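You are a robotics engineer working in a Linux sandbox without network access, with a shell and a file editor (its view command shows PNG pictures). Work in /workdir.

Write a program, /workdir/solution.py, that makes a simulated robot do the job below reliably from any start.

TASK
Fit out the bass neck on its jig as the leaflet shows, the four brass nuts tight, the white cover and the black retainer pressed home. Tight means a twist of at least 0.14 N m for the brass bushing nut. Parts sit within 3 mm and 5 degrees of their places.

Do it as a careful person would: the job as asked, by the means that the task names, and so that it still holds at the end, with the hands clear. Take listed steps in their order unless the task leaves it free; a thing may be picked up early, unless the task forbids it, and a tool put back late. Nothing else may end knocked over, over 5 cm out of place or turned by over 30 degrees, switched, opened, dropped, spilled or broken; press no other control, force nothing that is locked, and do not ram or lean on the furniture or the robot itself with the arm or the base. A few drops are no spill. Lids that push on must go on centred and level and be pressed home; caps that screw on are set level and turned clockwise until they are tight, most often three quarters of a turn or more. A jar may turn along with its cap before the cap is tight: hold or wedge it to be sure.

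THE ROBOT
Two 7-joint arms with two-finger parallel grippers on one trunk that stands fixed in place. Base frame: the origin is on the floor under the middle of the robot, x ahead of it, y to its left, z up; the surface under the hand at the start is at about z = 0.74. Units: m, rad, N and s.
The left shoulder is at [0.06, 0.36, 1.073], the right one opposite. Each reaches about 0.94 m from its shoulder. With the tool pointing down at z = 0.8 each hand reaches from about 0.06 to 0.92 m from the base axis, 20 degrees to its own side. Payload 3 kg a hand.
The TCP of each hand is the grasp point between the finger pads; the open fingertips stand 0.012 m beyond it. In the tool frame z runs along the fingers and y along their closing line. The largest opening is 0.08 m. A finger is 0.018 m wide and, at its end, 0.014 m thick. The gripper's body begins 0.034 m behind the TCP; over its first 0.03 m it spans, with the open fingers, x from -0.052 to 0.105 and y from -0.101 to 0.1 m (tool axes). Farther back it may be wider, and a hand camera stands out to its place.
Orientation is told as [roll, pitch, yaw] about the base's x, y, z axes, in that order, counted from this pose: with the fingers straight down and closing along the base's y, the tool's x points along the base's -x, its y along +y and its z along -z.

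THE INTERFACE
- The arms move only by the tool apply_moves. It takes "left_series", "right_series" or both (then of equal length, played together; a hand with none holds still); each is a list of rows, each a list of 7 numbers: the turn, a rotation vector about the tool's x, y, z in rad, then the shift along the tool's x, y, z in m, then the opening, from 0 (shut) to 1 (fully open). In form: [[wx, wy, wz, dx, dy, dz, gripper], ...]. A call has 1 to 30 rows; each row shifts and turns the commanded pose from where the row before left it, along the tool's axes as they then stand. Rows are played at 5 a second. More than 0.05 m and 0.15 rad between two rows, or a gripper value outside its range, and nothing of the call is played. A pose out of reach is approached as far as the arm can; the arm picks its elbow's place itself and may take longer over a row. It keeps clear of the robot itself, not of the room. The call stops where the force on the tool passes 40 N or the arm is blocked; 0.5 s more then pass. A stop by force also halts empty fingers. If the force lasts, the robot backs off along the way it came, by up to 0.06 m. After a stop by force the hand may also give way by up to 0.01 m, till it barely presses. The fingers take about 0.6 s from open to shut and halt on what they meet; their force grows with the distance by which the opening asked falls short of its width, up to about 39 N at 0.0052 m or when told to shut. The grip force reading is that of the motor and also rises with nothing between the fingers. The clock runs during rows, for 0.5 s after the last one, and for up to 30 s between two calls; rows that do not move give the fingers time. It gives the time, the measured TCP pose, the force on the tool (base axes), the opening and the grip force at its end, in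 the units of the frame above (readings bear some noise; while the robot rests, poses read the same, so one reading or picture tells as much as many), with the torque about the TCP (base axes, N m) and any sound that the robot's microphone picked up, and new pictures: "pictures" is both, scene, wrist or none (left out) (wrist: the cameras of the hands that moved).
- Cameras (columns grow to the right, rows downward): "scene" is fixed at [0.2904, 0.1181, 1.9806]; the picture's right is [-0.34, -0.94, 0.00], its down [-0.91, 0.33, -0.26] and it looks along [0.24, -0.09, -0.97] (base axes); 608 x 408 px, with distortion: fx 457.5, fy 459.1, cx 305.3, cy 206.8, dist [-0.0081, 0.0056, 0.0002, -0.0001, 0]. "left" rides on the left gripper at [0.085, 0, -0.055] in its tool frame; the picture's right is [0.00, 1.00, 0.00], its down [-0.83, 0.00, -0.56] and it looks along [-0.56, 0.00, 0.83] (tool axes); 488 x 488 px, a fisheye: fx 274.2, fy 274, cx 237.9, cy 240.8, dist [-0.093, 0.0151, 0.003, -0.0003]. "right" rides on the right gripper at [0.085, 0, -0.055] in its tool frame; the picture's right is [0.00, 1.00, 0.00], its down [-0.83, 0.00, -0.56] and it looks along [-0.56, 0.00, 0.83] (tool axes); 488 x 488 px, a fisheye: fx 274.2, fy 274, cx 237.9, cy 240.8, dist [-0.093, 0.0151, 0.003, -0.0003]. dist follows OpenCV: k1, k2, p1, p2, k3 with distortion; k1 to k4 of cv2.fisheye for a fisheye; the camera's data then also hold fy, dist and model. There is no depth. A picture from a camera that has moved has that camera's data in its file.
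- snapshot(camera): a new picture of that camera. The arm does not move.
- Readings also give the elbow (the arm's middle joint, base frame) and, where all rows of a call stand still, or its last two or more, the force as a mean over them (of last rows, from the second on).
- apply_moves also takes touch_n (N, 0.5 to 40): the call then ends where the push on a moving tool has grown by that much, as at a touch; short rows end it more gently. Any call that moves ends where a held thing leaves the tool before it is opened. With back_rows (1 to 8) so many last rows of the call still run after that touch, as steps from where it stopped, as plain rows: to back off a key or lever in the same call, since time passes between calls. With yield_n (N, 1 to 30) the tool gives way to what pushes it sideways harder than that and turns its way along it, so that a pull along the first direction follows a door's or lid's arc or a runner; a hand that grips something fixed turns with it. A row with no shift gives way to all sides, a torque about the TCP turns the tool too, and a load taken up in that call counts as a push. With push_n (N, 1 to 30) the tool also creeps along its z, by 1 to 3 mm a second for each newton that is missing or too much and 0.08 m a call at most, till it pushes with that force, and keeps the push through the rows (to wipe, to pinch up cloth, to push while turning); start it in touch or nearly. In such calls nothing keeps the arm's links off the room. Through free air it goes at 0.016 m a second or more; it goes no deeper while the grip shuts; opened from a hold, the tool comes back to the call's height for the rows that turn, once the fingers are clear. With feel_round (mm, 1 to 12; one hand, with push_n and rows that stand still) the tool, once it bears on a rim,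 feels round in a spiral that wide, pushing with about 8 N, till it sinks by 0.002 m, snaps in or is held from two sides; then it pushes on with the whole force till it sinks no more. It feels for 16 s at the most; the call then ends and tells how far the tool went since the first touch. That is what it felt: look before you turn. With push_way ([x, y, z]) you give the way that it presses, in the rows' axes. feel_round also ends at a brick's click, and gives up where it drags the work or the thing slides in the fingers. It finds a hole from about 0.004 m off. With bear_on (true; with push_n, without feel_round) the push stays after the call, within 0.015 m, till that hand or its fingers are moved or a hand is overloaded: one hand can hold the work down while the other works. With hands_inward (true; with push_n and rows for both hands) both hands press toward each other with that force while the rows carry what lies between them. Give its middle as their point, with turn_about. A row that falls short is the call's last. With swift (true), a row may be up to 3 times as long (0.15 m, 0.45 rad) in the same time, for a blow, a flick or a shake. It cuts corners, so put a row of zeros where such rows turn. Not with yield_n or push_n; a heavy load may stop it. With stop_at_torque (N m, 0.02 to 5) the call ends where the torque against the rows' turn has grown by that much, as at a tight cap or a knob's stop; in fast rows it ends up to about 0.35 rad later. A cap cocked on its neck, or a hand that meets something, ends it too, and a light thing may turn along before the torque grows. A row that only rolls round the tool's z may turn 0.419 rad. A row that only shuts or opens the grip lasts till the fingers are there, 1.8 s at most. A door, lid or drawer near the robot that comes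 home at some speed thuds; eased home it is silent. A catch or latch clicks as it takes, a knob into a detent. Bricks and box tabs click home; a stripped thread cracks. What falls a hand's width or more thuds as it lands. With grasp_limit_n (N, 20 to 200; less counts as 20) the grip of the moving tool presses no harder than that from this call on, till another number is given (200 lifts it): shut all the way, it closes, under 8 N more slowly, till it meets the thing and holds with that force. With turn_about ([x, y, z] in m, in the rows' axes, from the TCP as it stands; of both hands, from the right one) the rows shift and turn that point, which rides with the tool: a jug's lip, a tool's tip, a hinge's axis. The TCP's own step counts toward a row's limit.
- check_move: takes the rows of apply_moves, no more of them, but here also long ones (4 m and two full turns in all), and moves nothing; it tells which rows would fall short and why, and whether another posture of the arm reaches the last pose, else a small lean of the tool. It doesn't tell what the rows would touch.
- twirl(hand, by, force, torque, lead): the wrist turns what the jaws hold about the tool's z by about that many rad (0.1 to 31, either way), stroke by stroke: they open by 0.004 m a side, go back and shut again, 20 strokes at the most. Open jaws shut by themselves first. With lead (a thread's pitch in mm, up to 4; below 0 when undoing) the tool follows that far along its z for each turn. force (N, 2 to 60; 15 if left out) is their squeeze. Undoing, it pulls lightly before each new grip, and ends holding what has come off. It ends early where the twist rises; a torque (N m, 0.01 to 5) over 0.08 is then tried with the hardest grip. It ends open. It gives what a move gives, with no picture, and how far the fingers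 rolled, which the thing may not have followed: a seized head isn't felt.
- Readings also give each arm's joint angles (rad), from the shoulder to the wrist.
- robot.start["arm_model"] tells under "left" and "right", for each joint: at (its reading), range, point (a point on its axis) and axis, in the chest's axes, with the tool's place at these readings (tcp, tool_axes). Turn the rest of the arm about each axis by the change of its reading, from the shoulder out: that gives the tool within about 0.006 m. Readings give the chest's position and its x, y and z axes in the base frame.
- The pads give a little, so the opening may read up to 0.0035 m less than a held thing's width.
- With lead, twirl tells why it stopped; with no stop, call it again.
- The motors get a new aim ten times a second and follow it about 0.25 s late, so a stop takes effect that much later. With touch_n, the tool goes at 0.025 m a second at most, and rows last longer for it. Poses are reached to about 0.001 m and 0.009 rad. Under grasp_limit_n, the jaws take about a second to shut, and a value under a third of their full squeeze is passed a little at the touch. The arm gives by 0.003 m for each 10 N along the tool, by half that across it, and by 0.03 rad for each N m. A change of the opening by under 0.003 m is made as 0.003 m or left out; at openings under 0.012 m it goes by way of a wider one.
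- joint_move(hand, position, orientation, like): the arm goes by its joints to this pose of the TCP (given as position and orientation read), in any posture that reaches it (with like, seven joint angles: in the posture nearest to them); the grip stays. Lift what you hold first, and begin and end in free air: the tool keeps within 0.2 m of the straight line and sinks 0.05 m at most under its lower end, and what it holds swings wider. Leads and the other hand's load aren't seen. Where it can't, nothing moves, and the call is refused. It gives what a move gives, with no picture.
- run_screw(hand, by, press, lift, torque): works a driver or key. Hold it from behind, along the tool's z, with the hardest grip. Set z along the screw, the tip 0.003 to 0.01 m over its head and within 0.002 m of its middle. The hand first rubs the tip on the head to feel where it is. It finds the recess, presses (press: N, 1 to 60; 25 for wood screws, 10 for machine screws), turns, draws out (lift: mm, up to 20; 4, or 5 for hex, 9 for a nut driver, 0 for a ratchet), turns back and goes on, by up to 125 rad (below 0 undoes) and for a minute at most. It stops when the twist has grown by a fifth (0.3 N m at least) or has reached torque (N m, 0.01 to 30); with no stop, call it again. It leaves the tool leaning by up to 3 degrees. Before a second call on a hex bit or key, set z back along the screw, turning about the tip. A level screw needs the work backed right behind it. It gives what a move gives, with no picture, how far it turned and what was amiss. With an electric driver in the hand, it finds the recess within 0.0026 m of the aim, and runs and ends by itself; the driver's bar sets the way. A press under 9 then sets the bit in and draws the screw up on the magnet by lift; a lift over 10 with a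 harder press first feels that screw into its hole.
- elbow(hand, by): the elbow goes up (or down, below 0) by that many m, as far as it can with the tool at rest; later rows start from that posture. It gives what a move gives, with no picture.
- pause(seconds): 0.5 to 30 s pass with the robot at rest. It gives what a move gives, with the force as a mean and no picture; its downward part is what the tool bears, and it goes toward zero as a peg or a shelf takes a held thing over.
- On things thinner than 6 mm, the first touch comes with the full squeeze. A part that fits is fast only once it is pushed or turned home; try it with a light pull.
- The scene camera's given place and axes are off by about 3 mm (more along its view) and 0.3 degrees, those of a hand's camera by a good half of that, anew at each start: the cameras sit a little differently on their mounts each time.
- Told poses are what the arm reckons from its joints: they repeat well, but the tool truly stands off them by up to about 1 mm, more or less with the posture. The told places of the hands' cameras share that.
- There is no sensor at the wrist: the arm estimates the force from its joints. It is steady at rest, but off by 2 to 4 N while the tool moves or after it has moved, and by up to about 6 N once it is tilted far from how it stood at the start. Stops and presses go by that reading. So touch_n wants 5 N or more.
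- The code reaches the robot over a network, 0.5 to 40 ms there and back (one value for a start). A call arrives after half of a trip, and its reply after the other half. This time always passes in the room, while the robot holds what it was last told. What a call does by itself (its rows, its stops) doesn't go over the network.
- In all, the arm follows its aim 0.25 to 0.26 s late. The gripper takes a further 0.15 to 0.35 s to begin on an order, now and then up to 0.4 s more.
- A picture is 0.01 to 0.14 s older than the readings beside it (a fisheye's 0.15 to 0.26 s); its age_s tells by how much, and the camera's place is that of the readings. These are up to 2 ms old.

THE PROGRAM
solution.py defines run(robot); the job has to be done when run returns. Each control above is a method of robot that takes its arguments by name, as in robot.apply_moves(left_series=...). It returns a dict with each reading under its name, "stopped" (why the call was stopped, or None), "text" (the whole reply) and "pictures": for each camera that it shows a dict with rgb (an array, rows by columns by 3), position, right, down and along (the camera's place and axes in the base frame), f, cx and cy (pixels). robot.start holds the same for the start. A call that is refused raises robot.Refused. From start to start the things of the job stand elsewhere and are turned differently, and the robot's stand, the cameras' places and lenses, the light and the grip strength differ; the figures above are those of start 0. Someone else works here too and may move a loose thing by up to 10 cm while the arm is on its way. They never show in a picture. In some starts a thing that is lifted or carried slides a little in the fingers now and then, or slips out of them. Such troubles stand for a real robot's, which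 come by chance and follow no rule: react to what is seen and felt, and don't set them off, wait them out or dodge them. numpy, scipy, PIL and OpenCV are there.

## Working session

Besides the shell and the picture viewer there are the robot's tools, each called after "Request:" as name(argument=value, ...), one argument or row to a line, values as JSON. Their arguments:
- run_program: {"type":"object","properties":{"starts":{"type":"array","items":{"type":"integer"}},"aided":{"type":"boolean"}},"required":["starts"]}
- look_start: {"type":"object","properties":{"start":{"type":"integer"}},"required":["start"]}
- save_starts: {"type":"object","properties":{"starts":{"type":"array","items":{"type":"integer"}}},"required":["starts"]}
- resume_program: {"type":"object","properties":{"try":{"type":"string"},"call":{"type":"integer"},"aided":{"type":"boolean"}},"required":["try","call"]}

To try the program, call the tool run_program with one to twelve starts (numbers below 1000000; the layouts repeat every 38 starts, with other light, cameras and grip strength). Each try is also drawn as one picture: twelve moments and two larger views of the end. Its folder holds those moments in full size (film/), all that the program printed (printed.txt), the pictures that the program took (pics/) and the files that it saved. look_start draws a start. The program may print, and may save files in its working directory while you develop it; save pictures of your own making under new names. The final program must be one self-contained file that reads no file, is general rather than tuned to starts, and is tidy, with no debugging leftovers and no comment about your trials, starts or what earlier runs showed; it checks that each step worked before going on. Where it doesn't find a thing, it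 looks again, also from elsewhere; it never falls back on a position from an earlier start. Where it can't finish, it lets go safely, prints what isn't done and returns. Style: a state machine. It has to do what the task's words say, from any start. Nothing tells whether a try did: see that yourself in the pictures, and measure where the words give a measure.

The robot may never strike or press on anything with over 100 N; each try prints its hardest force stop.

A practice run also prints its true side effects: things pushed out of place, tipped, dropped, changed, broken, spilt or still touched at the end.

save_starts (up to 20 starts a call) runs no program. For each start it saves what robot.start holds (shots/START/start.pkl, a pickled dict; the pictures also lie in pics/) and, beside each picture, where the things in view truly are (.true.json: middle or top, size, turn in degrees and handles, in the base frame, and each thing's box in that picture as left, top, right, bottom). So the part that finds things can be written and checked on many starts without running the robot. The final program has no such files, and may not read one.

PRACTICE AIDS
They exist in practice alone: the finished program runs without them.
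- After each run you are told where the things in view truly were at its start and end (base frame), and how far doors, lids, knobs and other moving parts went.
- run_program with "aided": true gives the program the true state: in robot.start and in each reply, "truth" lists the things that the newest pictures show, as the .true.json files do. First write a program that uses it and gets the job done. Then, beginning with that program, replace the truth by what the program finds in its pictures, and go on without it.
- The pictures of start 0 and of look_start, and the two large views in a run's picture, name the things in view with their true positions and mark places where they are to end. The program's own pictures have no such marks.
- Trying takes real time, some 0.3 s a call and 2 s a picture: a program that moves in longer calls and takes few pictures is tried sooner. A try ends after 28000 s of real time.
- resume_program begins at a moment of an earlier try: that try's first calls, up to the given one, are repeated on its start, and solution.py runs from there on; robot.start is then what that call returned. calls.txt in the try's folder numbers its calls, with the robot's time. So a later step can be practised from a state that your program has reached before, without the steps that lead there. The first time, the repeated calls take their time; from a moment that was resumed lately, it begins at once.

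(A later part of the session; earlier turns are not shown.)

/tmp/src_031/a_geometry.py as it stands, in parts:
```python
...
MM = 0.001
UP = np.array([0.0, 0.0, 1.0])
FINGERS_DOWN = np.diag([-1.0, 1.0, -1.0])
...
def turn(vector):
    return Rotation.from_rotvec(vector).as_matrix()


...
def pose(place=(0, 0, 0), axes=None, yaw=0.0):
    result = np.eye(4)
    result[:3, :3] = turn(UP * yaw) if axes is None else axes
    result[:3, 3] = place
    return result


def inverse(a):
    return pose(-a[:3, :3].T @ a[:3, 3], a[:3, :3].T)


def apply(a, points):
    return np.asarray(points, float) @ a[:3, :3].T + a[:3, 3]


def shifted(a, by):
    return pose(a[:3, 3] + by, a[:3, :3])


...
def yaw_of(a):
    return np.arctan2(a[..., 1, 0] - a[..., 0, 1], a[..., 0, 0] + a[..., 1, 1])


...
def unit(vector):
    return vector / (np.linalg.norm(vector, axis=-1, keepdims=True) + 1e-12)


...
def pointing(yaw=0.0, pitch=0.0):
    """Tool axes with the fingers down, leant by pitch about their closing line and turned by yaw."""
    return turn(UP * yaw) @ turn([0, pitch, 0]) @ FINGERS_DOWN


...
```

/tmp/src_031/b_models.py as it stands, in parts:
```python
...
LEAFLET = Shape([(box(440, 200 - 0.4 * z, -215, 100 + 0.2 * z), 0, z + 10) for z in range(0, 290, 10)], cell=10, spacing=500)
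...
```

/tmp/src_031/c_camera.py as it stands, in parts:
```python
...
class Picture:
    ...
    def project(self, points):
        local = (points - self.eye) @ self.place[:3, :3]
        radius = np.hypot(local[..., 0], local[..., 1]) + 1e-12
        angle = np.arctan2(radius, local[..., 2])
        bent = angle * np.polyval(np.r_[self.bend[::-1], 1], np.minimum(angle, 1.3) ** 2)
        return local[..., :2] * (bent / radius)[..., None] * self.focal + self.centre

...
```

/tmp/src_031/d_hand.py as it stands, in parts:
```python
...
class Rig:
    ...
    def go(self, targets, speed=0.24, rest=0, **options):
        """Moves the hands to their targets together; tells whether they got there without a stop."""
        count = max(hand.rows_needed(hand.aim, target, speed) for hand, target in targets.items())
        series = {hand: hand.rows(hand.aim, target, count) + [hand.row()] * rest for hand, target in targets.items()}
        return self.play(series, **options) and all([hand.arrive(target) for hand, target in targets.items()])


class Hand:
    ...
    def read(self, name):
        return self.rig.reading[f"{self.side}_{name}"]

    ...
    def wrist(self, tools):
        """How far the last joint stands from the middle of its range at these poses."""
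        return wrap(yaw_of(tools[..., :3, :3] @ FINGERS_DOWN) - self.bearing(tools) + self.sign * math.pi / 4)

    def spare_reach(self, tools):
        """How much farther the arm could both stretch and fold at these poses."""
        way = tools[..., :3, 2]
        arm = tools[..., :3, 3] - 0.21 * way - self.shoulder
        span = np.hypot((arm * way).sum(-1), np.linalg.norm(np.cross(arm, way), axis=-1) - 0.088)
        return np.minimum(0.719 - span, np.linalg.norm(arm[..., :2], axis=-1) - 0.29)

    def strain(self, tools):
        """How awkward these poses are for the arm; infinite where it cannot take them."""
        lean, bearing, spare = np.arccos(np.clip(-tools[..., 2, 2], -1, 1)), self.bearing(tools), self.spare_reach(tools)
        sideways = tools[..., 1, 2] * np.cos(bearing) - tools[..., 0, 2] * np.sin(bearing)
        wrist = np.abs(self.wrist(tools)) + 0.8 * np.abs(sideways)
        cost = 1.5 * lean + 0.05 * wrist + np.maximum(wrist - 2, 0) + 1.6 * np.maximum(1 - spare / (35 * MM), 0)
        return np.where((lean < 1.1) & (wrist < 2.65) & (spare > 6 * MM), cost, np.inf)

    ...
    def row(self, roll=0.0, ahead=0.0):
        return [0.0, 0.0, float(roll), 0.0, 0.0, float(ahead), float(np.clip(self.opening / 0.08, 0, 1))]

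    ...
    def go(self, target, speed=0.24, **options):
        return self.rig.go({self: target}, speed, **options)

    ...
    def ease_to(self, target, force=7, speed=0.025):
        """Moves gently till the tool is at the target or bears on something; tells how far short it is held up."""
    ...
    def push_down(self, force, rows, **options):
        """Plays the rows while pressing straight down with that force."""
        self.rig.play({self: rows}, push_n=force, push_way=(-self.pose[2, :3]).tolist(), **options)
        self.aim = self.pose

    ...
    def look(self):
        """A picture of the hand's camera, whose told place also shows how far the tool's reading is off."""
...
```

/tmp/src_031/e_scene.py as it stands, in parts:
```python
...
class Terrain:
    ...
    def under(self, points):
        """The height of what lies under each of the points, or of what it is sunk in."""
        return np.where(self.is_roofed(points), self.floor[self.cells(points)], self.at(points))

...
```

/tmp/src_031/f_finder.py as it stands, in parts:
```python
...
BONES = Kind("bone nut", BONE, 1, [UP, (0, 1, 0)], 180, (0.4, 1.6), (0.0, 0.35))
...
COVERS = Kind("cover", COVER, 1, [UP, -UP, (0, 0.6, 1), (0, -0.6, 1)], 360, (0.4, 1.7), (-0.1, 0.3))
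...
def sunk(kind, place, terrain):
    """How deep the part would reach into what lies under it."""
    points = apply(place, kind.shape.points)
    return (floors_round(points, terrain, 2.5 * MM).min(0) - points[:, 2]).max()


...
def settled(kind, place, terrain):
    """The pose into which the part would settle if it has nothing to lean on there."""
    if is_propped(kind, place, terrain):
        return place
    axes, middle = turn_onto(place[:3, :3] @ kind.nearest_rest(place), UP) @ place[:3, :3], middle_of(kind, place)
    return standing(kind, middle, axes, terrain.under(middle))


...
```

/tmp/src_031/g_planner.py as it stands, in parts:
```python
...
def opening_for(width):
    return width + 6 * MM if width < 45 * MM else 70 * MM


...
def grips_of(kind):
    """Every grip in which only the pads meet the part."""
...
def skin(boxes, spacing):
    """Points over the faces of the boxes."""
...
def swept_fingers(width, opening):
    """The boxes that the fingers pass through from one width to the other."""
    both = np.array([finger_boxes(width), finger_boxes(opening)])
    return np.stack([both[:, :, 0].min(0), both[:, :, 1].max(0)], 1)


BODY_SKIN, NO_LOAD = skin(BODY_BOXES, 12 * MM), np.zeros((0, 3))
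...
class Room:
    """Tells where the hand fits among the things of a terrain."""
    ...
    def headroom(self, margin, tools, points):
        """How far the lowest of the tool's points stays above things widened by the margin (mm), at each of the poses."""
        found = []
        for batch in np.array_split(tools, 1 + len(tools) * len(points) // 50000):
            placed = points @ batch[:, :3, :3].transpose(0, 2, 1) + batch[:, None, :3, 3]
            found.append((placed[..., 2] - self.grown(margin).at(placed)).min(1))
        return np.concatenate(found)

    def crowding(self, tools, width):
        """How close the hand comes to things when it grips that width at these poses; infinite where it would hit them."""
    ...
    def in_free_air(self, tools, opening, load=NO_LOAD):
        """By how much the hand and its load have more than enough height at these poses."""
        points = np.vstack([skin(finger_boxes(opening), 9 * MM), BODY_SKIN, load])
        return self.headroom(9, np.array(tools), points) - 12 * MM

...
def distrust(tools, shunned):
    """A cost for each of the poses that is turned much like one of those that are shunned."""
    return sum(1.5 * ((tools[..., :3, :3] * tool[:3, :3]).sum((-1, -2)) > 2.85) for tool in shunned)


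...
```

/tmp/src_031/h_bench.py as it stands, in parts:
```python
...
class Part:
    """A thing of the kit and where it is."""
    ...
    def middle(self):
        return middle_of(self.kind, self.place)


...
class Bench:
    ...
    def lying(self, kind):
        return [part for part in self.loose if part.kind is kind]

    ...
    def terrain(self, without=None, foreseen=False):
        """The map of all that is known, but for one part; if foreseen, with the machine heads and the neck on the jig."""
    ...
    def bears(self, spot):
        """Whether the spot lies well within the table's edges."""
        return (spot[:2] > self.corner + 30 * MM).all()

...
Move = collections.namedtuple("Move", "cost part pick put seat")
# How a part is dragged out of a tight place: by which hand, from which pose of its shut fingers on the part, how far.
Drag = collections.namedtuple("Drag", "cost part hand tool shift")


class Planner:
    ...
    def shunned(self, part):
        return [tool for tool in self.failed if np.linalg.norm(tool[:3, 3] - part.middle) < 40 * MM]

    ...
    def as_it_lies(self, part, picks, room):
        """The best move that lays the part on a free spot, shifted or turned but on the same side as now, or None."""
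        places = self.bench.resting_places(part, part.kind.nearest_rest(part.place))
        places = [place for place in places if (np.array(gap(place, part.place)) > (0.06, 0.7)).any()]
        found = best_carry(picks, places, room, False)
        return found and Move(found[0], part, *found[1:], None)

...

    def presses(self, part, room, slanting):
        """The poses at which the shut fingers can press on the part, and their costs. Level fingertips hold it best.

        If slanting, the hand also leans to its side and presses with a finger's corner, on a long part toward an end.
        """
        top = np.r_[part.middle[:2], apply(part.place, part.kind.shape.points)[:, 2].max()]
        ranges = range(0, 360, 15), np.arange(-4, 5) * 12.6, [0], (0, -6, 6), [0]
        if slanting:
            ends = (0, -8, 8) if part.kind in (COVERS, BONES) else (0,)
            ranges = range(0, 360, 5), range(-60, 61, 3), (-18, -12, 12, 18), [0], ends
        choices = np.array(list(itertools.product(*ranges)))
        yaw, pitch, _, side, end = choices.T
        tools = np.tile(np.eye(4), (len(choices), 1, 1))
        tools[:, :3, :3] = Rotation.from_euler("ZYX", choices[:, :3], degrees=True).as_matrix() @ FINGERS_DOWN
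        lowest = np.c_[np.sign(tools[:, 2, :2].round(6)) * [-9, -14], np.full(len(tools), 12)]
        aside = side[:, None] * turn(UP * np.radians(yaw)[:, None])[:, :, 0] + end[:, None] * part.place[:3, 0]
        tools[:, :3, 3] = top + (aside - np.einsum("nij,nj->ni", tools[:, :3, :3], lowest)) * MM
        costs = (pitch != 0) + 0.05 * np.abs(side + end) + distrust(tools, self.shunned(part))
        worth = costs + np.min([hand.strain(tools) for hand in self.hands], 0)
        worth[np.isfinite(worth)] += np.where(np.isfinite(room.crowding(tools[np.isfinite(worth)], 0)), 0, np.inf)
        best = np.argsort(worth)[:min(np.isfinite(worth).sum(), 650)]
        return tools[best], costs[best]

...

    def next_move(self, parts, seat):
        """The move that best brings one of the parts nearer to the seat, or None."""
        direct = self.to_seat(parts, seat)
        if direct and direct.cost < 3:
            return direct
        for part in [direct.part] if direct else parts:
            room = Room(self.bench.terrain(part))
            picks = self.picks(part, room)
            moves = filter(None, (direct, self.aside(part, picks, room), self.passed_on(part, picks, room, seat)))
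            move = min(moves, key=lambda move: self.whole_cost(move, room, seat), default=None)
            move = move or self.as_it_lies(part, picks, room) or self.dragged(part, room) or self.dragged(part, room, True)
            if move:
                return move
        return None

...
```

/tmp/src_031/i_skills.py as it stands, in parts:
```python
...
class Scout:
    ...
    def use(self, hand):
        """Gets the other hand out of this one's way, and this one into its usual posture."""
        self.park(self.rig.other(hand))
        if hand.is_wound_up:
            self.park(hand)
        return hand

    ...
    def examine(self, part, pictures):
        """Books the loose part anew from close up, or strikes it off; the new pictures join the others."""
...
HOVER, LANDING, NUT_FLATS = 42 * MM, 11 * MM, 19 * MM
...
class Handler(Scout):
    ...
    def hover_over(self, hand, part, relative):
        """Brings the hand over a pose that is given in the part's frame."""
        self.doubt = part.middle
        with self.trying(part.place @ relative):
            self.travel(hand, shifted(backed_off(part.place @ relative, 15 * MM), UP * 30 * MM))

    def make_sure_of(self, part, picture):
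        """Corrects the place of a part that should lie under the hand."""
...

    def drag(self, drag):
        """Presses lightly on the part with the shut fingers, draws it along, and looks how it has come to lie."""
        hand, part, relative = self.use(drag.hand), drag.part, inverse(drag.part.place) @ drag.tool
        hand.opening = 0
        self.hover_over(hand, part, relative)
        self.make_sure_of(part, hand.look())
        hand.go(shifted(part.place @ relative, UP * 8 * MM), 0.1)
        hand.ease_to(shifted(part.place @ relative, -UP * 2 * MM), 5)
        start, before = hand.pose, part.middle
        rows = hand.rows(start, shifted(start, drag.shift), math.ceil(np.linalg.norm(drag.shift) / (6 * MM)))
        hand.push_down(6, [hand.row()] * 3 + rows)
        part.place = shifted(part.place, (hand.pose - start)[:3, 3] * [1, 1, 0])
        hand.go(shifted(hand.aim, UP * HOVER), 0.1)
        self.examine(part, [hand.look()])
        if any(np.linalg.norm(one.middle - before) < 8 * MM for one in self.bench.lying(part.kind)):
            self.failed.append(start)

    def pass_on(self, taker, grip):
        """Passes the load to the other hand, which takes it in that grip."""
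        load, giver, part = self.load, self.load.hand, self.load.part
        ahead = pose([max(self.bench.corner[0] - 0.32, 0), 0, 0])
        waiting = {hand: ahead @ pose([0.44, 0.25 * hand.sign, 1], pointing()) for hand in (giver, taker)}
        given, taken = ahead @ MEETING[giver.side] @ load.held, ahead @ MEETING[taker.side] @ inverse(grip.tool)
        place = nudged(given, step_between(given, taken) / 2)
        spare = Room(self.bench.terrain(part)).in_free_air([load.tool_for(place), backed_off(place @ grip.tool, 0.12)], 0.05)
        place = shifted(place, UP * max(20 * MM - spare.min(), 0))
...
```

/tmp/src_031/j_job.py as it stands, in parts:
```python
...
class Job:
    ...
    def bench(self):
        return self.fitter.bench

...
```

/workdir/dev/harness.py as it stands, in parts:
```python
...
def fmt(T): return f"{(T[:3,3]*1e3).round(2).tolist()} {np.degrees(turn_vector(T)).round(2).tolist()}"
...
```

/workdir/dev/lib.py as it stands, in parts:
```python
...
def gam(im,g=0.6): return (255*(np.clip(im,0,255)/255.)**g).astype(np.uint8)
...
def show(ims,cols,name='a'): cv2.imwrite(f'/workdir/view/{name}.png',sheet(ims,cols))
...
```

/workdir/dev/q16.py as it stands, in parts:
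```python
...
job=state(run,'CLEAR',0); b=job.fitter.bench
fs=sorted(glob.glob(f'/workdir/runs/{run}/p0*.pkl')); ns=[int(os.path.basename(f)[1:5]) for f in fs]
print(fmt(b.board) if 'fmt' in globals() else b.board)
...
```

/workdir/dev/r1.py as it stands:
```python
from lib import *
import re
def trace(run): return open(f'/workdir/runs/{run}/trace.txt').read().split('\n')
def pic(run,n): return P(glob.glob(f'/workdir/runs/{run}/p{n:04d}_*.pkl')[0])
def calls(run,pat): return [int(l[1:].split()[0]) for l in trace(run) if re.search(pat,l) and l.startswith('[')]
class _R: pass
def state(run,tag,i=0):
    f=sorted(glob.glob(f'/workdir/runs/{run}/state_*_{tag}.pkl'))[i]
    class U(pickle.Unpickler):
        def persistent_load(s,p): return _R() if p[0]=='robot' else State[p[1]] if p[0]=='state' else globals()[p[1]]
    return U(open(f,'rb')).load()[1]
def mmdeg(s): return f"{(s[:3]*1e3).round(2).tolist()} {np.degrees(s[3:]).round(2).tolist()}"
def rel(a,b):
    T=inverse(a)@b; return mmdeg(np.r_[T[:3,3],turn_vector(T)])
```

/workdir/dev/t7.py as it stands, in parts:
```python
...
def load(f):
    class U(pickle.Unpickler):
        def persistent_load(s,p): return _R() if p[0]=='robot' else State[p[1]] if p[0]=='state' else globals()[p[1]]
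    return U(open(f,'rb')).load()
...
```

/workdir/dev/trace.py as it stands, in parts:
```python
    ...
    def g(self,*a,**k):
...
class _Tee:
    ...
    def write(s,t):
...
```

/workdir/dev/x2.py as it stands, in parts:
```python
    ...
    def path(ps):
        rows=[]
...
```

View /workdir/runs/031_start111/film.png

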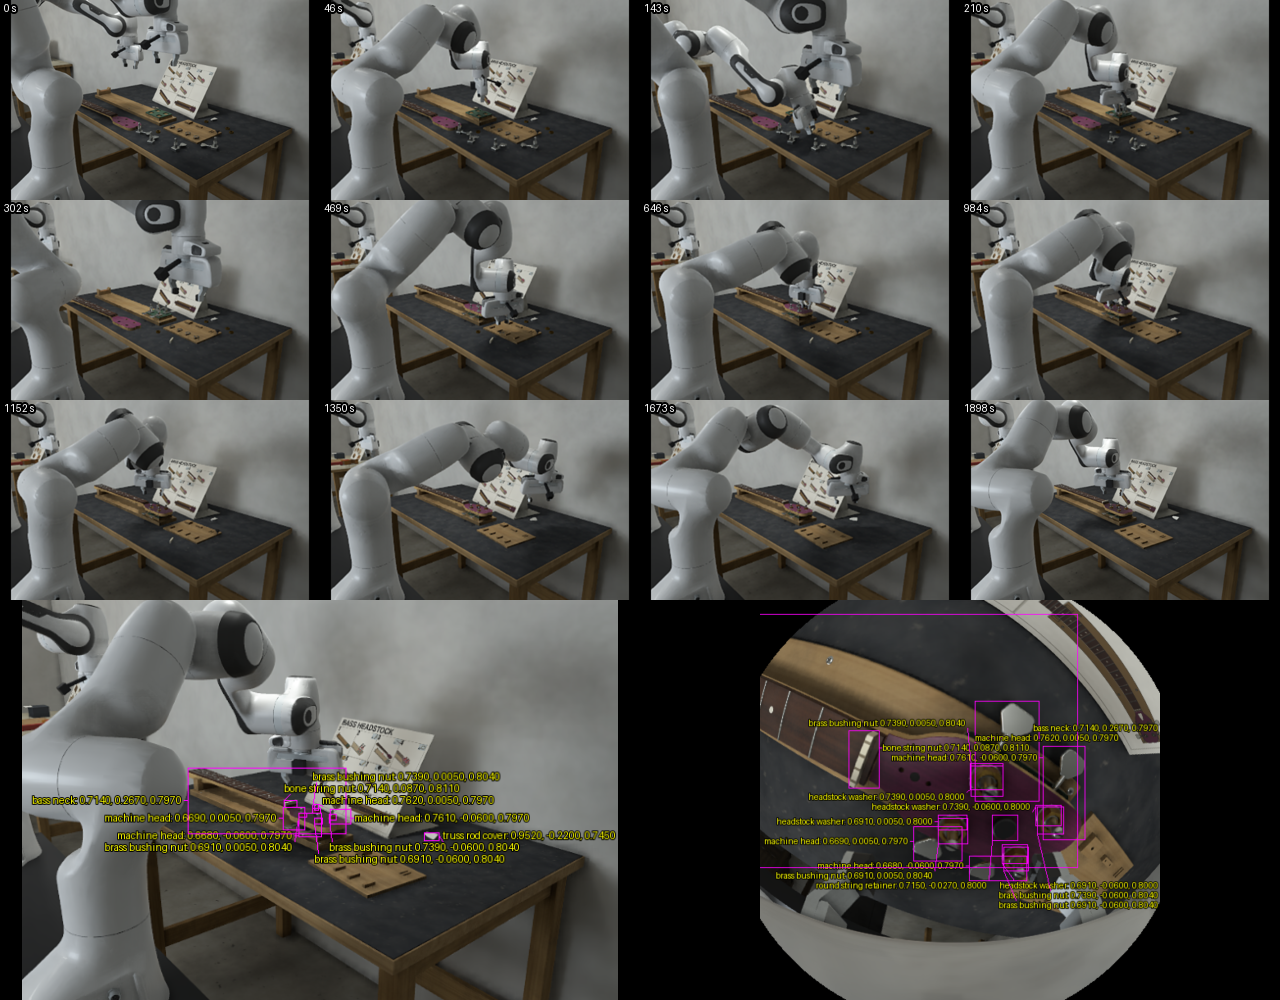

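```bash
cd /workdir/dev && grep -n "^LEAFLET" -A6 ../src/b_models.py; cat > q22.py <<'E'
from r1 import *
for run in ('031_start111','029_start73'):
  job=state(run,'COVER',0); b=job.fitter.bench; part=b.lying(COVERS)[0]
  pl=job.planner; h=pl.hands[0]; room=Room(b.terrain(part))
  print(fmt(part.place),'leaflet',apply(b.leaflet,LEAFLET.corners).min(0).round(3),apply(b.leaflet,LEAFLET.corners).max(0).round(3))
  G=[g for g in grips_of(COVERS) if g.width<.03]; GT=np.array([g.tool for g in G]); c=apply(part.place,[-.010,0,.008])
  for roll in (0,-10,10,-20,20):
    out=[]
    for yaw in range(-40,41,5):
        R=turn(UP*math.radians(yaw))@turn(part.place[:3,0]*math.radians(roll))
        T=pose(c,R)@pose(-c)@part.place@GT; st=h.strain(T); ok=np.isfinite(st)
        st[ok]+=room.crowding(T[ok],.0216+.018*math.tan(math.radians(abs(yaw))))
        if np.isfinite(st.min()): i=st.argmin(); out.append((yaw,round(st.min(),1),round(math.degrees(math.acos(-T[i,2,2]))),int(np.isfinite(st).sum())))
    print(roll,out)
E
python3 q22.py
```

```text
37:LEAFLET = Shape([(box(440, 200 - 0.4 * z, -215, 100 + 0.2 * z), 0, z + 10) for z in range(0, 290, 10)], cell=10, spacing=500)
38-
39-# Loose parts: the origin lies on the main axis, at the bottom.
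40-MACHINE_HEAD = Shape([(box(20, 22), 0, 1.2), (box(23.6, 26), 1.2, 14.1), (disc(13.7), 14.1, 36), (disc(8.9), 36, 53.4),
41-                      (box(22, 4.2, 22.5), 9.6, 11.6),
42-                      (mirrored([(57.8, 10.4), (52, 13.8), (46.1, 14.3), (33.5, 5.1)]), 10, 11.6)], creases=False)
43-WASHER = Shape([(disc(22.6, sides=36), 0, 1.5)], [(disc(14.7), 0, 1.5)])
[924.36, -229.41, 740.0] [-0.0, -0.0, 177.24] leaflet [ 0.851 -0.18   0.74 ] [1.103 0.281 1.03 ]
0 []
-10 []
10 []
-20 []
20 []
[925.08, -229.88, 739.96] [-0.0, -0.0, 177.28] leaflet [ 0.852 -0.183  0.74 ] [1.103 0.278 1.03 ]
0 []
-10 []
10 []
-20 []
20 []
```

```bash
cd /workdir/dev && grep -n "def find_leaflet" -A22 ../src/e_scene.py; sed -n 20,45p lib.py; cat > q23.py <<'E'
from r1 import *
run='031_start111'
job=state(run,'COVER',0); b=job.fitter.bench; part=b.lying(COVERS)[0]
fs=sorted(glob.glob(f'/workdir/runs/{run}/p0*.pkl')); ns=[int(os.path.basename(f)[1:5]) for f in fs]
ims=[]
L=[apply(b.leaflet,[[x,y,z]]) for x,y,z in []]
print(LEAFLET.corners.min(0),LEAFLET.corners.max(0),fmt(b.leaflet))
for n in [n for n in ns if 735<n<=756][:9]:
    p=pic(run,n); im=gam(p.rgb,.7).copy()
    for z in (0,20,40,60,80,120):
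        for x in (-435,5):
            pass
    C=apply(b.leaflet,LEAFLET.corners); uv=p.project(C) if hasattr(p,'project') else None
    uv=uv[0] if isinstance(uv,tuple) else uv
    for u,v in uv:
        if np.isfinite(u) and abs(u)<1e4 and abs(v)<1e4: cv2.circle(im,(int(u),int(v)),1,(255,0,0),-1)
    cv2.putText(im,str(n),(5,20),0,.6,(255,255,0),2); ims.append(im)
show(ims,3)
E
python3 q23.py
```

```text
177:def find_leaflet(pictures, jig):
178-    """The pose of the leaflet that leans behind the jig, from its white foot; at the worst, close behind the jig."""
179-    tones, _ = WHOLE_BENCH.blend(pictures, TABLE)
180-    offset = WHOLE_BENCH.flat - jig[:2, 3]
181-    behind = (offset[..., 0] > 80 * MM) & (offset[..., 1] > -0.4)
182-    white = behind & (tones[..., 0] > 0.45) & (tones[..., 1] < 0.35)
183-    places = WHOLE_BENCH.patch(white, 15 * MM, 15 * MM)
184-    if len(places) < 500:
185-        return pose(apply(jig, [0.2, 0.11, TABLE - PLATE_TOP]), jig[:3, :3])
186-    ys = np.unique(places[:, 1])
187-    xs = np.array([places[places[:, 1] == y, 0].min() for y in ys])
188-    lines = [np.abs(xs - slope * (ys - y) - x) < 4 * MM
189-             for slope in np.arange(-0.3, 0.31, 0.015) for x, y in zip(xs[::4], ys[::4])]
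190-    foot = max(lines, key=np.sum)
191-    slope, x = np.polyfit(ys[foot], xs[foot], 1)
192-    strip = (white & (np.abs(WHOLE_BENCH.flat @ [1, -slope] - x - 4 * MM) < 8 * MM)).any(0)
193-    runs, _ = ndimage.label(ndimage.binary_closing(strip, np.ones(4)))
194-    end = WHOLE_BENCH.flat[0, runs == 1 + np.bincount(runs)[1:].argmax(), 1].min()
195-    return pose([x + slope * end - 2 * MM, end, TABLE], yaw=-math.pi / 2 - math.atan(slope))
196-
197-
198-def find_table_corner(pictures, jig):
199-    """Where the table ends toward the robot (x) and to its right (y), from the brown rim of its grey top."""
def zoom(p,at,half,n=400,things=(),g=.7,terrain=None):
    at=np.array(at,float); a=at-p.eye; d=np.linalg.norm(a); a/=d
    r=-p.place[:3,0]; r=unit(r-a*(r@a)); dn=np.cross(a,r)
    t=(np.arange(n)+.5)/n*2-1; X,Y=np.meshgrid(t*half,t*half)
    im=gam(p.sample(p.project(at+X[...,None]*r+Y[...,None]*dn),how=cv2.INTER_CUBIC)[...,::-1],g).copy()
    for S,T in things:
        idx,_,_=visible_edges(S,T,p,terrain); Q=apply(T,S.points[idx])-p.eye; Q=Q/(Q@a)[:,None]*d
        for q in Q: cv2.circle(im,(int((q@r/half+1)/2*n),int((q@dn/half+1)/2*n)),1,(0,0,255),-1)
    return im
def ortho(p,T,half,res=0.00025,grid=0.01,g=0.7):
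    hx,hy=(half,half) if np.isscalar(half) else half
    a=np.arange(-hx,hx,res)+res/2; b=np.arange(hy,-hy,-res)-res/2; A,B=np.meshgrid(a,b)
    im=gam(p.sample(p.project(apply(T,np.stack([A,B,0*A],-1))),how=cv2.INTER_CUBIC)[...,::-1],g).copy()
    if grid:
        for x in np.arange(-int(hx/grid),int(hx/grid)+1)*grid:
            for y in np.arange(-int(hy/grid),int(hy/grid)+1)*grid:
                cv2.circle(im,(int(round((x+hx)/res-.5)),int(round((hy-y)/res-.5))),3 if abs(x)+abs(y)<1e-9 else 1,(0,255,255),-1)
    return im
def show(ims,cols,name='a'): cv2.imwrite(f'/workdir/view/{name}.png',sheet(ims,cols))
def fmt(T): return f"{(T[:3,3]*1e3).round(2).tolist()} {np.degrees(turn_vector(T)).round(2).tolist()}"
def fitpar(make,par,Ts,views,free,dof=slack(3,3,0,3),reaches=(3,2,1.5,1.5),terrain=None):
    """shape parameters + one pose per group of views"""
    par=dict(par); Ts=list(Ts); use=np.nonzero(dof>0)[0]
    for reach in reaches:
        S=make(par); D=[]
        for k in free:
[-0.435  0.     0.   ] [0.005 0.2   0.29 ] [851.55, -151.0, 740.0] [-0.0, -0.0, -96.93]
```

View /workdir/view/a.png

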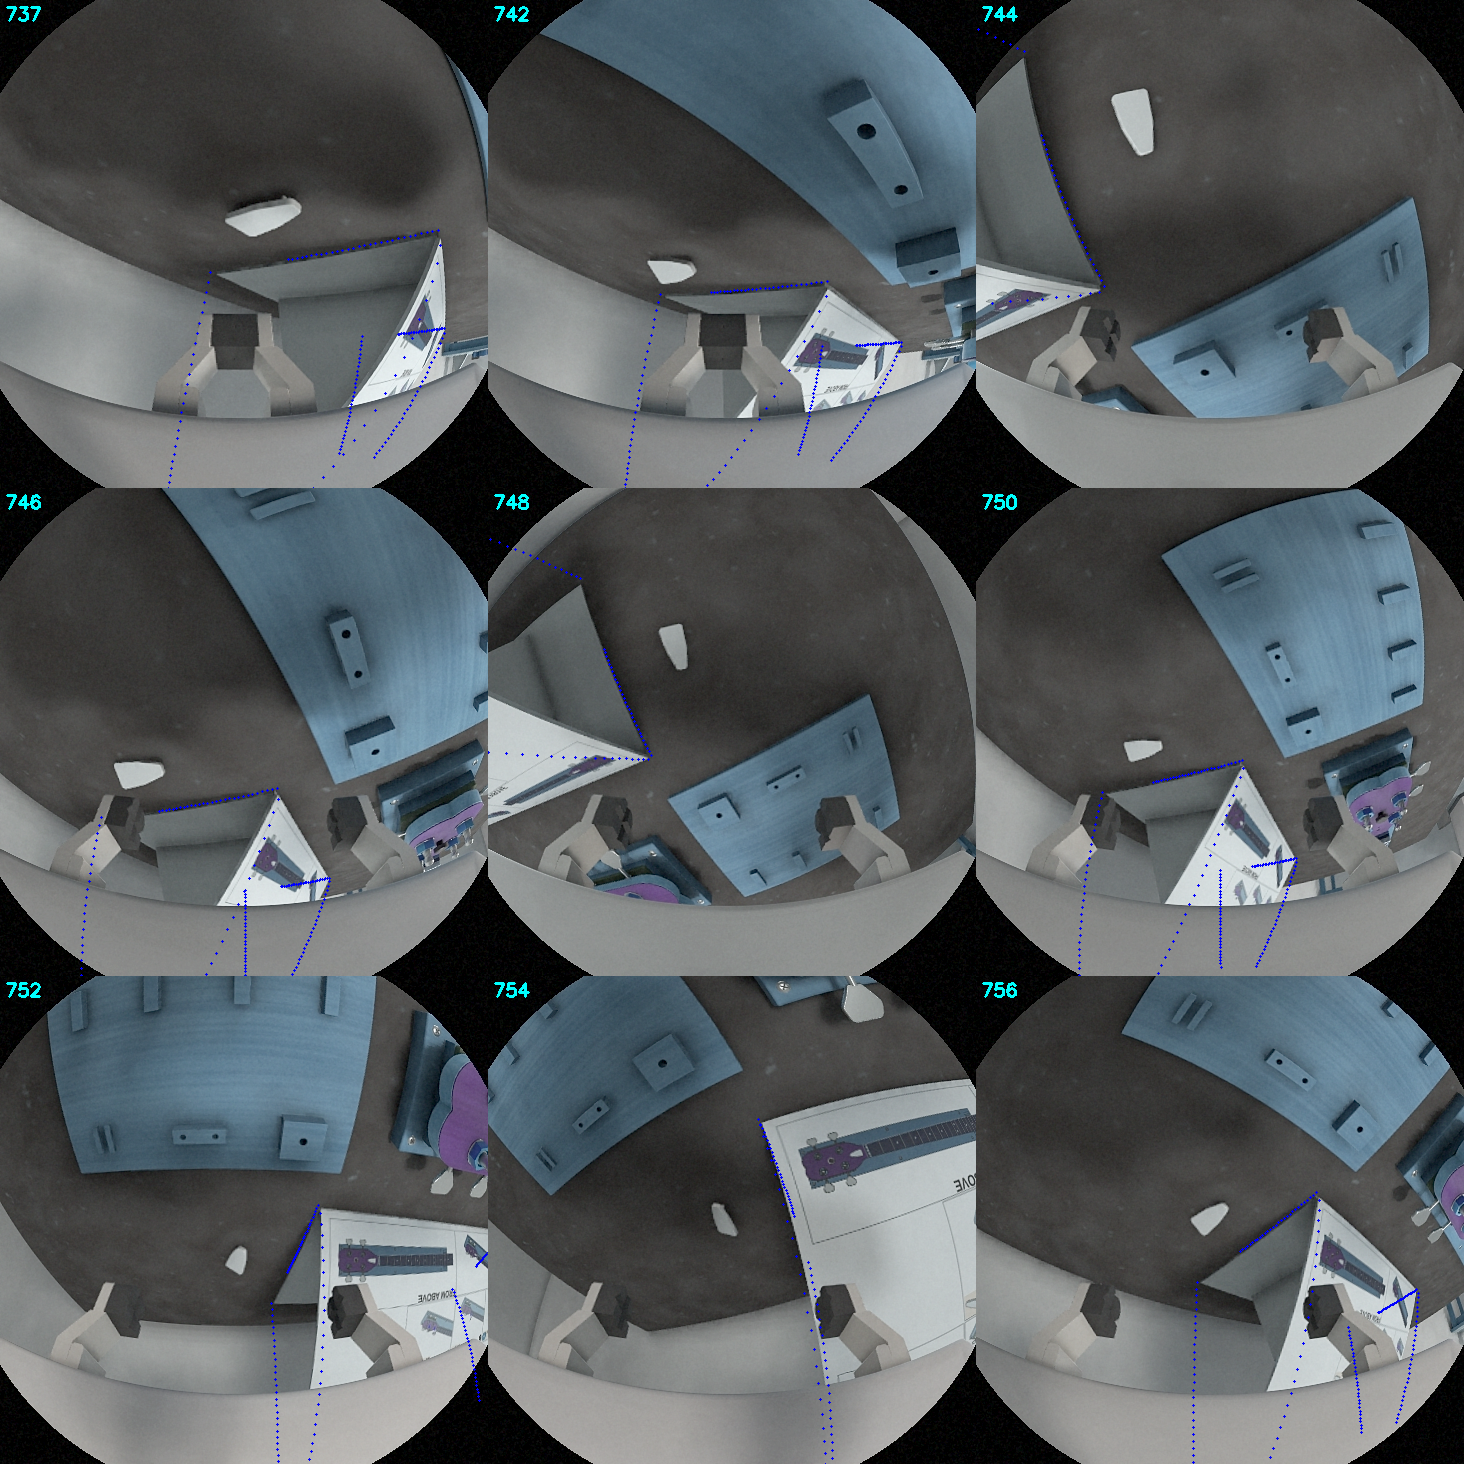

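```bash
cd /workdir && python3 - <<'E'
p='src/g_planner.py'; s=open(p).read()
s=s.replace("""    return width + 6 * MM if width < 45 * MM else 70 * MM
""","""    return width + 6 * MM if width < 45 * MM else max(width, 70 * MM)
""")
open(p,'w').write(s)
p='src/h_bench.py'; s=open(p).read()
a=s.index("    def presses(self"); b=s.index("    def next_move(self")
s=s[:a]+'''    def usable(self, part, room, tools, costs, opening):
        """Those of the poses at the part that a hand with that opening can take, and their costs."""
        good = np.isfinite([hand.strain(tools) for hand in self.hands]).any(0)
        good[good] = np.isfinite(room.crowding(tools[good], opening))
        return tools[good], costs[good] + distrust(tools[good], self.shunned(part))

    def presses(self, part, room):
        """The poses at which the shut fingers can press on the part, and their costs. Level fingertips hold it best."""
        top = np.r_[part.middle[:2], apply(part.place, part.kind.shape.points)[:, 2].max()]
        choices = list(itertools.product(np.radians(range(0, 360, 15)), np.arange(-4, 5) * 0.22, (0, -6, 6)))
        tools = np.array([on_tip(top + turn(UP * yaw)[:, 0] * side * MM, yaw, pitch) for yaw, pitch, side in choices])
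        return self.usable(part, room, tools, np.array([(pitch != 0) + 0.05 * abs(side) for _, pitch, side in choices]), 0)

    def sweeps(self, part, room, way):
        """The poses at which one of the wide open fingers stands behind the part to push it that way, and their costs."""
        points, tools, costs = apply(part.place, part.kind.shape.points), [], []
        for askew, side, pitch in itertools.product(np.radians(range(-30, 31, 10)), (-1, 1), np.radians(range(-60, 61, 5))):
            yaw = math.atan2(way[1], way[0]) + askew + side * math.pi / 2
            inward = -side * turn(UP * yaw)[:, 1]
            behind = part.middle - way * (((part.middle - points) @ inward).max() + 3 * MM) / math.cos(askew)
            aside = turn(UP * yaw)[:, 0] * 9 * MM * (math.sin(2 * pitch) - np.sign(pitch)) * math.cos(pitch)
            tools.append(on_tip(np.r_[behind[:2], points[:, 2].min() + 1.5 * MM] + inward * WIDE_OPEN / 2 + aside, yaw, pitch))
            costs.append(2 * abs(askew))
        return self.usable(part, room, np.array(tools), np.array(costs), WIDE_OPEN)

    def dragged(self, part, room, opening=0):
        """The best way to drag the part, or with open fingers to sweep it, to where it can be gripped, or None.

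        Narrow parts had better go lengthwise.
        """
        presses, drags = None if opening else self.presses(part, room), []
        sunk_now = max(sunk(part.kind, part.place, room.terrain), 0)
        for angle in yaw_of(self.bench.jig) + np.radians(range(0, 360, 15)):
            way = np.array([math.cos(angle), math.sin(angle), 0])
            tools, tolls = presses or self.sweeps(part, room, way)
            costs, tipping = np.zeros((2, len(tools))), abs(way @ part.place[:3, 1]) * (part.kind in (COVERS, BONES))
            for step in range(21 * bool(len(tools))):
                shift = step * 8 * MM * way
                place, moved = shifted(part.place, shift), pose(shift) @ tools
                costs = np.maximum(costs, [hand.strain(moved) + tolls for hand in self.hands])
                open_to = np.isfinite(costs).any(0)
                costs[:, open_to] += np.where(np.isfinite(room.crowding(moved[open_to], opening)), 0, np.inf)
                blocked = sunk(part.kind, place, room.terrain) > sunk_now + MM or not self.bench.bears(part.middle + shift)
                if blocked or np.isinf(costs.min()):
                    break
                trial = step in (2, 3, 6, 10, 15, 20)
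                picks = self.picks(Part(part.kind, settled(part.kind, place, room.terrain)), room) if trial else []
                if picks:
                    hand, tool = np.unravel_index(costs.argmin(), costs.shape)
                    fall = max(room.terrain.under(part.middle) - room.terrain.under(part.middle + shift), 0)
                    cost = costs.min() + picks[0].cost + tipping + 0.06 * step + fall / (15 * MM)
                    drags.append(Drag(cost, part, self.hands[hand], tools[tool], opening, shift))
                    if picks[0].cost < 1:
                        break
        return min(drags, key=lambda drag: drag.cost, default=None)

'''+s[b:]
s=s.replace('''# How a part is dragged out of a tight place: by which hand, from which pose of its shut fingers on the part, how far.
Drag = collections.namedtuple("Drag", "cost part hand tool shift")
''','''# How a part is dragged out of a tight place: by which hand, from which pose, with which opening, and how far.
Drag = collections.namedtuple("Drag", "cost part hand tool opening shift")


def on_tip(spot, yaw, pitch):
    """The tool's pose at which the lowest edge of its fingertips has its middle at the spot."""
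    axes = pointing(yaw, pitch)
    return pose(spot - axes @ [-9 * np.sign(axes[2, 0].round(6)), 0, 12] * MM, axes)
''')
s=s.replace('''            move = move or self.as_it_lies(part, picks, room) or self.dragged(part, room) or self.dragged(part, room, True)
''','''            first, second = (0, WIDE_OPEN) if len(self.shunned(part)) < 2 else (WIDE_OPEN, 0)
            move = move or self.as_it_lies(part, picks, room)
            move = move or self.dragged(part, room, first) or self.dragged(part, room, second)
''')
open(p,'w').write(s)
E
grep -n "def pointing" -A5 src/a_geometry.py; grep -n "FINGERS_DOWN =" src/*.py; grep -n "0\.08\b" src/*.py; sed -n 1,22p src/c_camera.py
```

```text
92:def pointing(yaw=0.0, pitch=0.0):
93-    """Tool axes with the fingers down, leant by pitch about their closing line and turned by yaw."""
94-    return turn(UP * yaw) @ turn([0, pitch, 0]) @ FINGERS_DOWN
95-
96-
97-# ---------------------------------------------------------------- shapes (drawn in mm, kept in m)
src/a_geometry.py:21:FINGERS_DOWN = np.diag([-1.0, 1.0, -1.0])
src/c_camera.py:168:    posture, guess, x = np.diag(slack(0.4, 0.4, 0.08, 0.08) ** 2), plate, np.zeros(9)
src/d_hand.py:133:        return [0.0, 0.0, float(roll), 0.0, 0.0, float(ahead), float(np.clip(self.opening / 0.08, 0, 1))]
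src/d_hand.py:142:        near = far < 8 * MM and turned < 0.08
src/d_hand.py:158:        arrived = self.go(target, 0.08, rest=1)
src/f_finder.py:234:    if not -0.08 < greenness < (0.25 if kind is NUTS else 0.075):
src/g_planner.py:147:        for pull in (0, 0.06, -0.08, 0.12, 0.2):
src/g_planner.py:168:        cost[self.in_free_air(tools, 0.08) < 0] = np.inf
src/i_skills.py:59:        pictures, hand.opening = [], 0.08
src/i_skills.py:62:            good = (hand.spare_reach(choices) > 20 * MM) & (room.in_free_air(choices, 0.08) > 0)
src/i_skills.py:211:        patches = [bench.jig[:3, 3] + [x, y, 0] for y in (-0.15, -0.38, 0.08, 0.3, 0.52) for x in (-0.13, 0.1)]
src/i_skills.py:345:        least = max([0.3 if part.kind in (HEADS, RETAINERS) else 0.42] + [rival.support - 0.08 for rival in rivals])
src/i_skills.py:397:        hand.go(load.tool_for(place, 8 * MM), 0.08)
src/i_skills.py:440:            taker.go(backed_off(part.place @ grip.tool, 12 * MM), 0.08)
src/i_skills.py:449:                    hand.follow([backed_off(hand.aim, 0.08), waiting[hand]], 0.15)
src/i_skills.py:543:        room, spotter.opening = Room(terrain), 0.08
src/i_skills.py:676:                hand.roll(0.08, 0.04)
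src/j_job.py:139:                hand.go(shifted(hand.aim, UP * 40 * MM), 0.08)


# ---------------------------------------------------------------- pictures

CAMERA_SEAT = pose([0.085, 0, -0.055],
                   np.c_[[0, 1, 0], unit(np.array([-0.125, 0, -0.085])), unit(np.array([-0.085, 0, 0.125]))])


def finger_boxes(width):
    """The pads and the upper fingers as (low, high) corners in the tool's frame."""
    half = width / 2 / MM
    one = np.array([((-9, half, -8), (9, half + 14, 12)), ((-10, half + 5, -16), (10, half + 20, -8)),
                    ((-10.5, half + 8, -34), (10.5, half + 27, -16))])
    return np.vstack([one, np.sort(one * [1, -1, 1], 1)]) * MM


# The palm, the box on its back, the camera and the wrist.
BODY_BOXES = np.array([((-19, -102, -105), (19, 102, -34)), ((-52, -17, -81), (-19, 17, -45)),
                       ((72, -14, -85), (107, 14, -50)), ((-48, -48, -210), (48, 48, -100))]) * MM


class Picture:
```

```bash
cd /workdir && python3 - <<'E'
p='src/h_bench.py'; s=open(p).read()
s=s.replace("(math.sin(2 * pitch) - np.sign(pitch))","(np.sign(pitch) - math.sin(2 * pitch))")
open(p,'w').write(s)
p='src/c_camera.py'; s=open(p).read()
s=s.replace("""unit(np.array([-0.085, 0, 0.125]))])

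""","""unit(np.array([-0.085, 0, 0.125]))])
WIDE_OPEN = 80 * MM

""",1)
open(p,'w').write(s)
for p,pairs in {'src/d_hand.py':[("self.opening / 0.08","self.opening / WIDE_OPEN")],
 'src/g_planner.py':[("self.in_free_air(tools, 0.08)","self.in_free_air(tools, WIDE_OPEN)")],
 'src/i_skills.py':[("hand.opening = [], 0.08","hand.opening = [], WIDE_OPEN"),("room.in_free_air(choices, 0.08)","room.in_free_air(choices, WIDE_OPEN)"),("Room(terrain), 0.08","Room(terrain), WIDE_OPEN")]}.items():
    s=open(p).read()
    for a,b in pairs: assert a in s; s=s.replace(a,b)
    open(p,'w').write(s)
p='src/i_skills.py'; s=open(p).read()
a=s.index("    def drag(self, drag):"); b=s.index("    def pass_on(self")
s=s[:a]+'''    def drag(self, drag):
        """Draws the part along, under the shut fingers or in front of an open one, and looks how it has come to lie."""
        hand, part, relative = self.use(drag.hand), drag.part, inverse(drag.part.place) @ drag.tool
        hand.opening = drag.opening
        self.hover_over(hand, part, relative)
        self.make_sure_of(part, hand.look())
        hand.go(shifted(part.place @ relative, UP * 12 * MM), 0.1)
        hand.ease_to(shifted(part.place @ relative, -UP * 2 * MM * (not drag.opening)), 5)
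        start, before = hand.pose, part.middle
        if drag.opening:
            hand.ease_to(shifted(hand.aim, drag.shift + 3 * MM * unit(drag.shift)), 10)
        else:
            rows = hand.rows(start, shifted(start, drag.shift), math.ceil(np.linalg.norm(drag.shift) / (6 * MM)))
            hand.push_down(6, [hand.row()] * 3 + rows)
        part.place = shifted(part.place, (hand.pose - start)[:3, 3] * [1, 1, 0])
        hand.go(shifted(hand.aim, UP * HOVER), 0.1)
        self.examine(part, [hand.look()])
        if not any(np.linalg.norm(one.middle - part.middle) < np.linalg.norm(one.middle - before)
                   for one in self.bench.lying(part.kind)):
            self.failed.append(start)

'''+s[b:]
open(p,'w').write(s)
E
cd dev; cat > q24.py <<'E'
from r1 import *
import time
for run,tag,i in (('031_start111','COVER',0),('031_start111','COVER',1),('031_start111','COVER',2),('029_start73','COVER',0),('027_start27','COVER',0)):
    job=state(run,tag,i); b=job.fitter.bench; part=b.lying(COVERS)[0]; job.fitter.failed=[]
    pl=job.planner; room=Room(b.terrain(part)); print(run,fmt(part.place))
    for o in (0,WIDE_OPEN):
        t=time.time(); m=pl.dragged(part,room,o)
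        print('  ',o,m and (m.hand.side,round(m.cost,2),m.shift.round(3),'yaw',round(math.degrees(yaw_of(m.tool[:3,:3]@FINGERS_DOWN))),'lean',round(math.degrees(math.acos(-m.tool[2,2]))),m.tool[:3,3].round(3),'spare',round(m.hand.spare_reach(m.tool)*1e3)),round(time.time()-t))
E
python3 q24.py
```

```text
031_start111 [924.36, -229.41, 740.0] [-0.0, -0.0, 177.24]
   0 None 0
   0.08 None 1
031_start111 [922.85, -225.3, 740.63] [-5.44, -44.43, 160.42]
   0 ('right', np.float64(6.65), array([-0.08 , -0.139,  0.   ]), 'yaw', 45, 'lean', 38, array([ 0.918, -0.232,  0.77 ]), 'spare', 9) 1
   0.08 None 1
031_start111 [953.84, -220.63, 740.71] [-24.88, -23.17, 83.64]
   0 None 0
   0.08 None 1
029_start73 [925.08, -229.88, 739.96] [-0.0, -0.0, 177.28]
   0 None 0
   0.08 None 1
027_start27 [617.44, -95.54, 744.07] [-26.47, 0.74, -117.23]
   0 ('right', np.float64(0.62), array([0.034, 0.034, 0.   ]), 'yaw', 75, 'lean', 0, array([ 0.619, -0.095,  0.772]), 'spare', 181) 6
   0.08 ('left', np.float64(2.07), array([-0.   , -0.016,  0.   ]), 'yaw', 180, 'lean', 30, array([ 0.62 , -0.11 ,  0.756]), 'spare', 125) 1
```

```bash
cd /workdir/dev; cat > q25.py <<'E'
from r1 import *
job=state('031_start111','COVER',0); b=job.fitter.bench; part=b.lying(COVERS)[0]
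pl=job.planner; room=Room(b.terrain(part)); h=pl.hands[0]
pl.usable=lambda part,room,t,c,o:(t,c)
boxes=swept_fingers(.08,.08)
for ang in range(-150,-40,15):
    way=np.array([math.cos(math.radians(ang)),math.sin(math.radians(ang)),0])
    T,c=pl.sweeps(part,room,way); sp=h.spare_reach(T); hb=room.headroom(4,T,BODY_SKIN); hf=room.headroom(1,T,skin(boxes,4*MM)); h0=room.headroom(1,T,BODY_SKIN)
    ok=(hb>3*MM); 
    if ok.any():
        for i in np.argsort(-np.where(ok,sp,-1))[:3]:
            print(ang,'yaw',round(math.degrees(yaw_of(T[i,:3,:3]@FINGERS_DOWN))),'lean',round(math.degrees(math.acos(-T[i,2,2]))),'spare',round(sp[i]*1e3,1),'body',round(hb[i]*1e3),'fing',round(hf[i]*1e3,1),'wrist',round(float(h.wrist(T[i])),2),T[i,:3,3].round(3))
E
python3 q25.py
```

```text
-150 yaw 90 lean 25 spare -53.2 body 16 fing 1.5 wrist 0.62 [ 0.908 -0.215  0.756]
-150 yaw 90 lean 30 spare -53.5 body 6 fing 1.5 wrist 0.62 [ 0.908 -0.215  0.756]
-150 yaw 90 lean 20 spare -53.5 body 26 fing 1.5 wrist 0.62 [ 0.908 -0.215  0.756]
-135 yaw 105 lean 10 spare -62.2 body 37 fing 1.5 wrist 0.88 [ 0.906 -0.219  0.755]
-135 yaw 105 lean 15 spare -65.1 body 35 fing 1.5 wrist 0.88 [ 0.905 -0.218  0.755]
-135 yaw 105 lean 20 spare -68.5 body 26 fing 1.5 wrist 0.88 [ 0.905 -0.218  0.756]
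-120 yaw -60 lean 40 spare -119.6 body 18 fing 1.5 wrist -1.99 [ 0.904 -0.226  0.756]
-120 yaw -60 lean 45 spare -129.7 body 11 fing 1.5 wrist -1.99 [ 0.905 -0.227  0.756]
-120 yaw -60 lean 50 spare -139.9 body 5 fing 1.5 wrist -1.99 [ 0.906 -0.228  0.756]
-90 yaw -150 lean 50 spare 2.1 body 5 fing 1.5 wrist 2.75 [ 0.941 -0.246  0.756]
-90 yaw -150 lean 5 spare -77.2 body -217 fing 1.5 wrist 2.75 [ 0.945 -0.244  0.754]
-90 yaw -150 lean 10 spare -63.2 body -118 fing 1.5 wrist 2.75 [ 0.945 -0.244  0.755]
-75 yaw -155 lean 50 spare 10.6 body 5 fing 1.5 wrist 2.67 [ 0.934 -0.252  0.756]
-75 yaw -145 lean 50 spare 1.8 body 5 fing 1.5 wrist 2.84 [ 0.939 -0.246  0.756]
-75 yaw -145 lean 45 spare -1.9 body 11 fing 1.5 wrist 2.84 [ 0.94  -0.245  0.756]
-60 yaw -150 lean 50 spare 10.5 body 5 fing 1.5 wrist 2.76 [ 0.933 -0.251  0.756]
-60 yaw -150 lean 45 spare 7.2 body 11 fing 1.5 wrist 2.76 [ 0.934 -0.251  0.756]
-60 yaw -150 lean 40 spare 2.6 body 18 fing 1.5 wrist 2.75 [ 0.935 -0.25   0.756]
-45 yaw -155 lean 50 spare 18.1 body 5 fing 1.5 wrist 2.67 [ 0.926 -0.255  0.756]
-45 yaw -155 lean 45 spare 15.4 body 11 fing 1.5 wrist 2.67 [ 0.927 -0.255  0.756]
-45 yaw -155 lean 40 spare 11.1 body 18 fing 1.5 wrist 2.67 [ 0.929 -0.254  0.756]
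```

```bash
cd /workdir/dev; python3 - <<'E'
import pickle
s=pickle.load(open('/workdir/shots/35/start.pkl','rb')); print(s['arm_model']['right']['range'], s['arm_model']['left']['range'])
E
cat > q26.py <<'E'
from r1 import *
for i in (0,1):
  job=state('031_start111','COVER',i); b=job.fitter.bench; part=b.lying(COVERS)[0]
  pl=job.planner; room=Room(b.terrain(part)); h=pl.hands[0]
  pts=apply(part.place,part.kind.shape.points); low=pts[:,2].min()
  for end in (0,8,12,16,20):
    C=list(itertools.product(range(-60,301,5),range(-60,61,5),(-6,0,6)))
    spot=part.middle+part.place[:3,0]*end*MM
    T=np.array([on_tip(np.r_[spot[:2],low+1.5*MM]+turn(UP*math.radians(y))[:,1]*s*MM,math.radians(y),math.radians(p)) for y,p,s in C])
    st=h.strain(T); ok=np.isfinite(st); st[ok]+=room.crowding(T[ok],.028)
    out=[]
    for k in np.argsort(st)[:np.isfinite(st).sum()]:
        q=apply(inverse(T[k]),pts)*1e3; m=(np.abs(q[:,0])<9)&(q[:,2]<12)
        out.append((C[k],round(st[k],1),round(h.spare_reach(T[k])*1e3),int(m.sum()),q[m,1].min().round() if m.any() else None,q[m,1].max().round() if m.any() else None))
    print(i,end,len(out)); 
    for o in out[:5]: print('    ',*o)
E
python3 q26.py
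```

```text
[[-2.86234, 2.86234], [-1.72788, 1.72788], [-2.86234, 2.86234], [0.10472, 3.03687], [-2.86234, 2.86234], [-0.57596, 3.12414], [-3.64774, 2.07694]] [[-2.86234, 2.86234], [-1.72788, 1.72788], [-2.86234, 2.86234], [0.10472, 3.03687], [-2.86234, 2.86234], [-0.57596, 3.12414], [-3.64774, 2.07694]]
0 0 0
0 8 0
0 12 0
0 16 0
0 20 3
     (30, -25, 6) 2.9 9 97 -28.0 -3.0
     (35, -25, 6) 2.9 7 102 -31.0 -3.0
     (200, 45, -6) 3.0 38 45 2.0 17.0
1 0 0
1 8 0
1 12 3
     (40, -30, 6) 2.1 8 91 -30.0 1.0
     (35, -30, 6) 2.9 10 91 -28.0 1.0
     (35, -30, 0) 3.1 8 91 -22.0 7.0
1 16 6
     (40, -30, 6) 1.9 11 90 -30.0 -2.0
     (45, -30, 6) 2.0 8 89 -34.0 -2.0
     (40, -30, 0) 2.0 8 90 -24.0 4.0
     (35, -30, 6) 2.8 14 88 -28.0 -2.0
     (35, -30, 0) 2.9 11 88 -22.0 4.0
1 20 13
     (40, -30, 6) 1.7 15 85 -30.0 -5.0
     (45, -30, 6) 1.9 12 92 -34.0 -5.0
     (40, -30, 0) 1.9 12 85 -24.0 1.0
     (40, -30, -6) 2.0 9 85 -18.0 7.0
     (45, -30, 0) 2.0 8 92 -28.0 1.0
```

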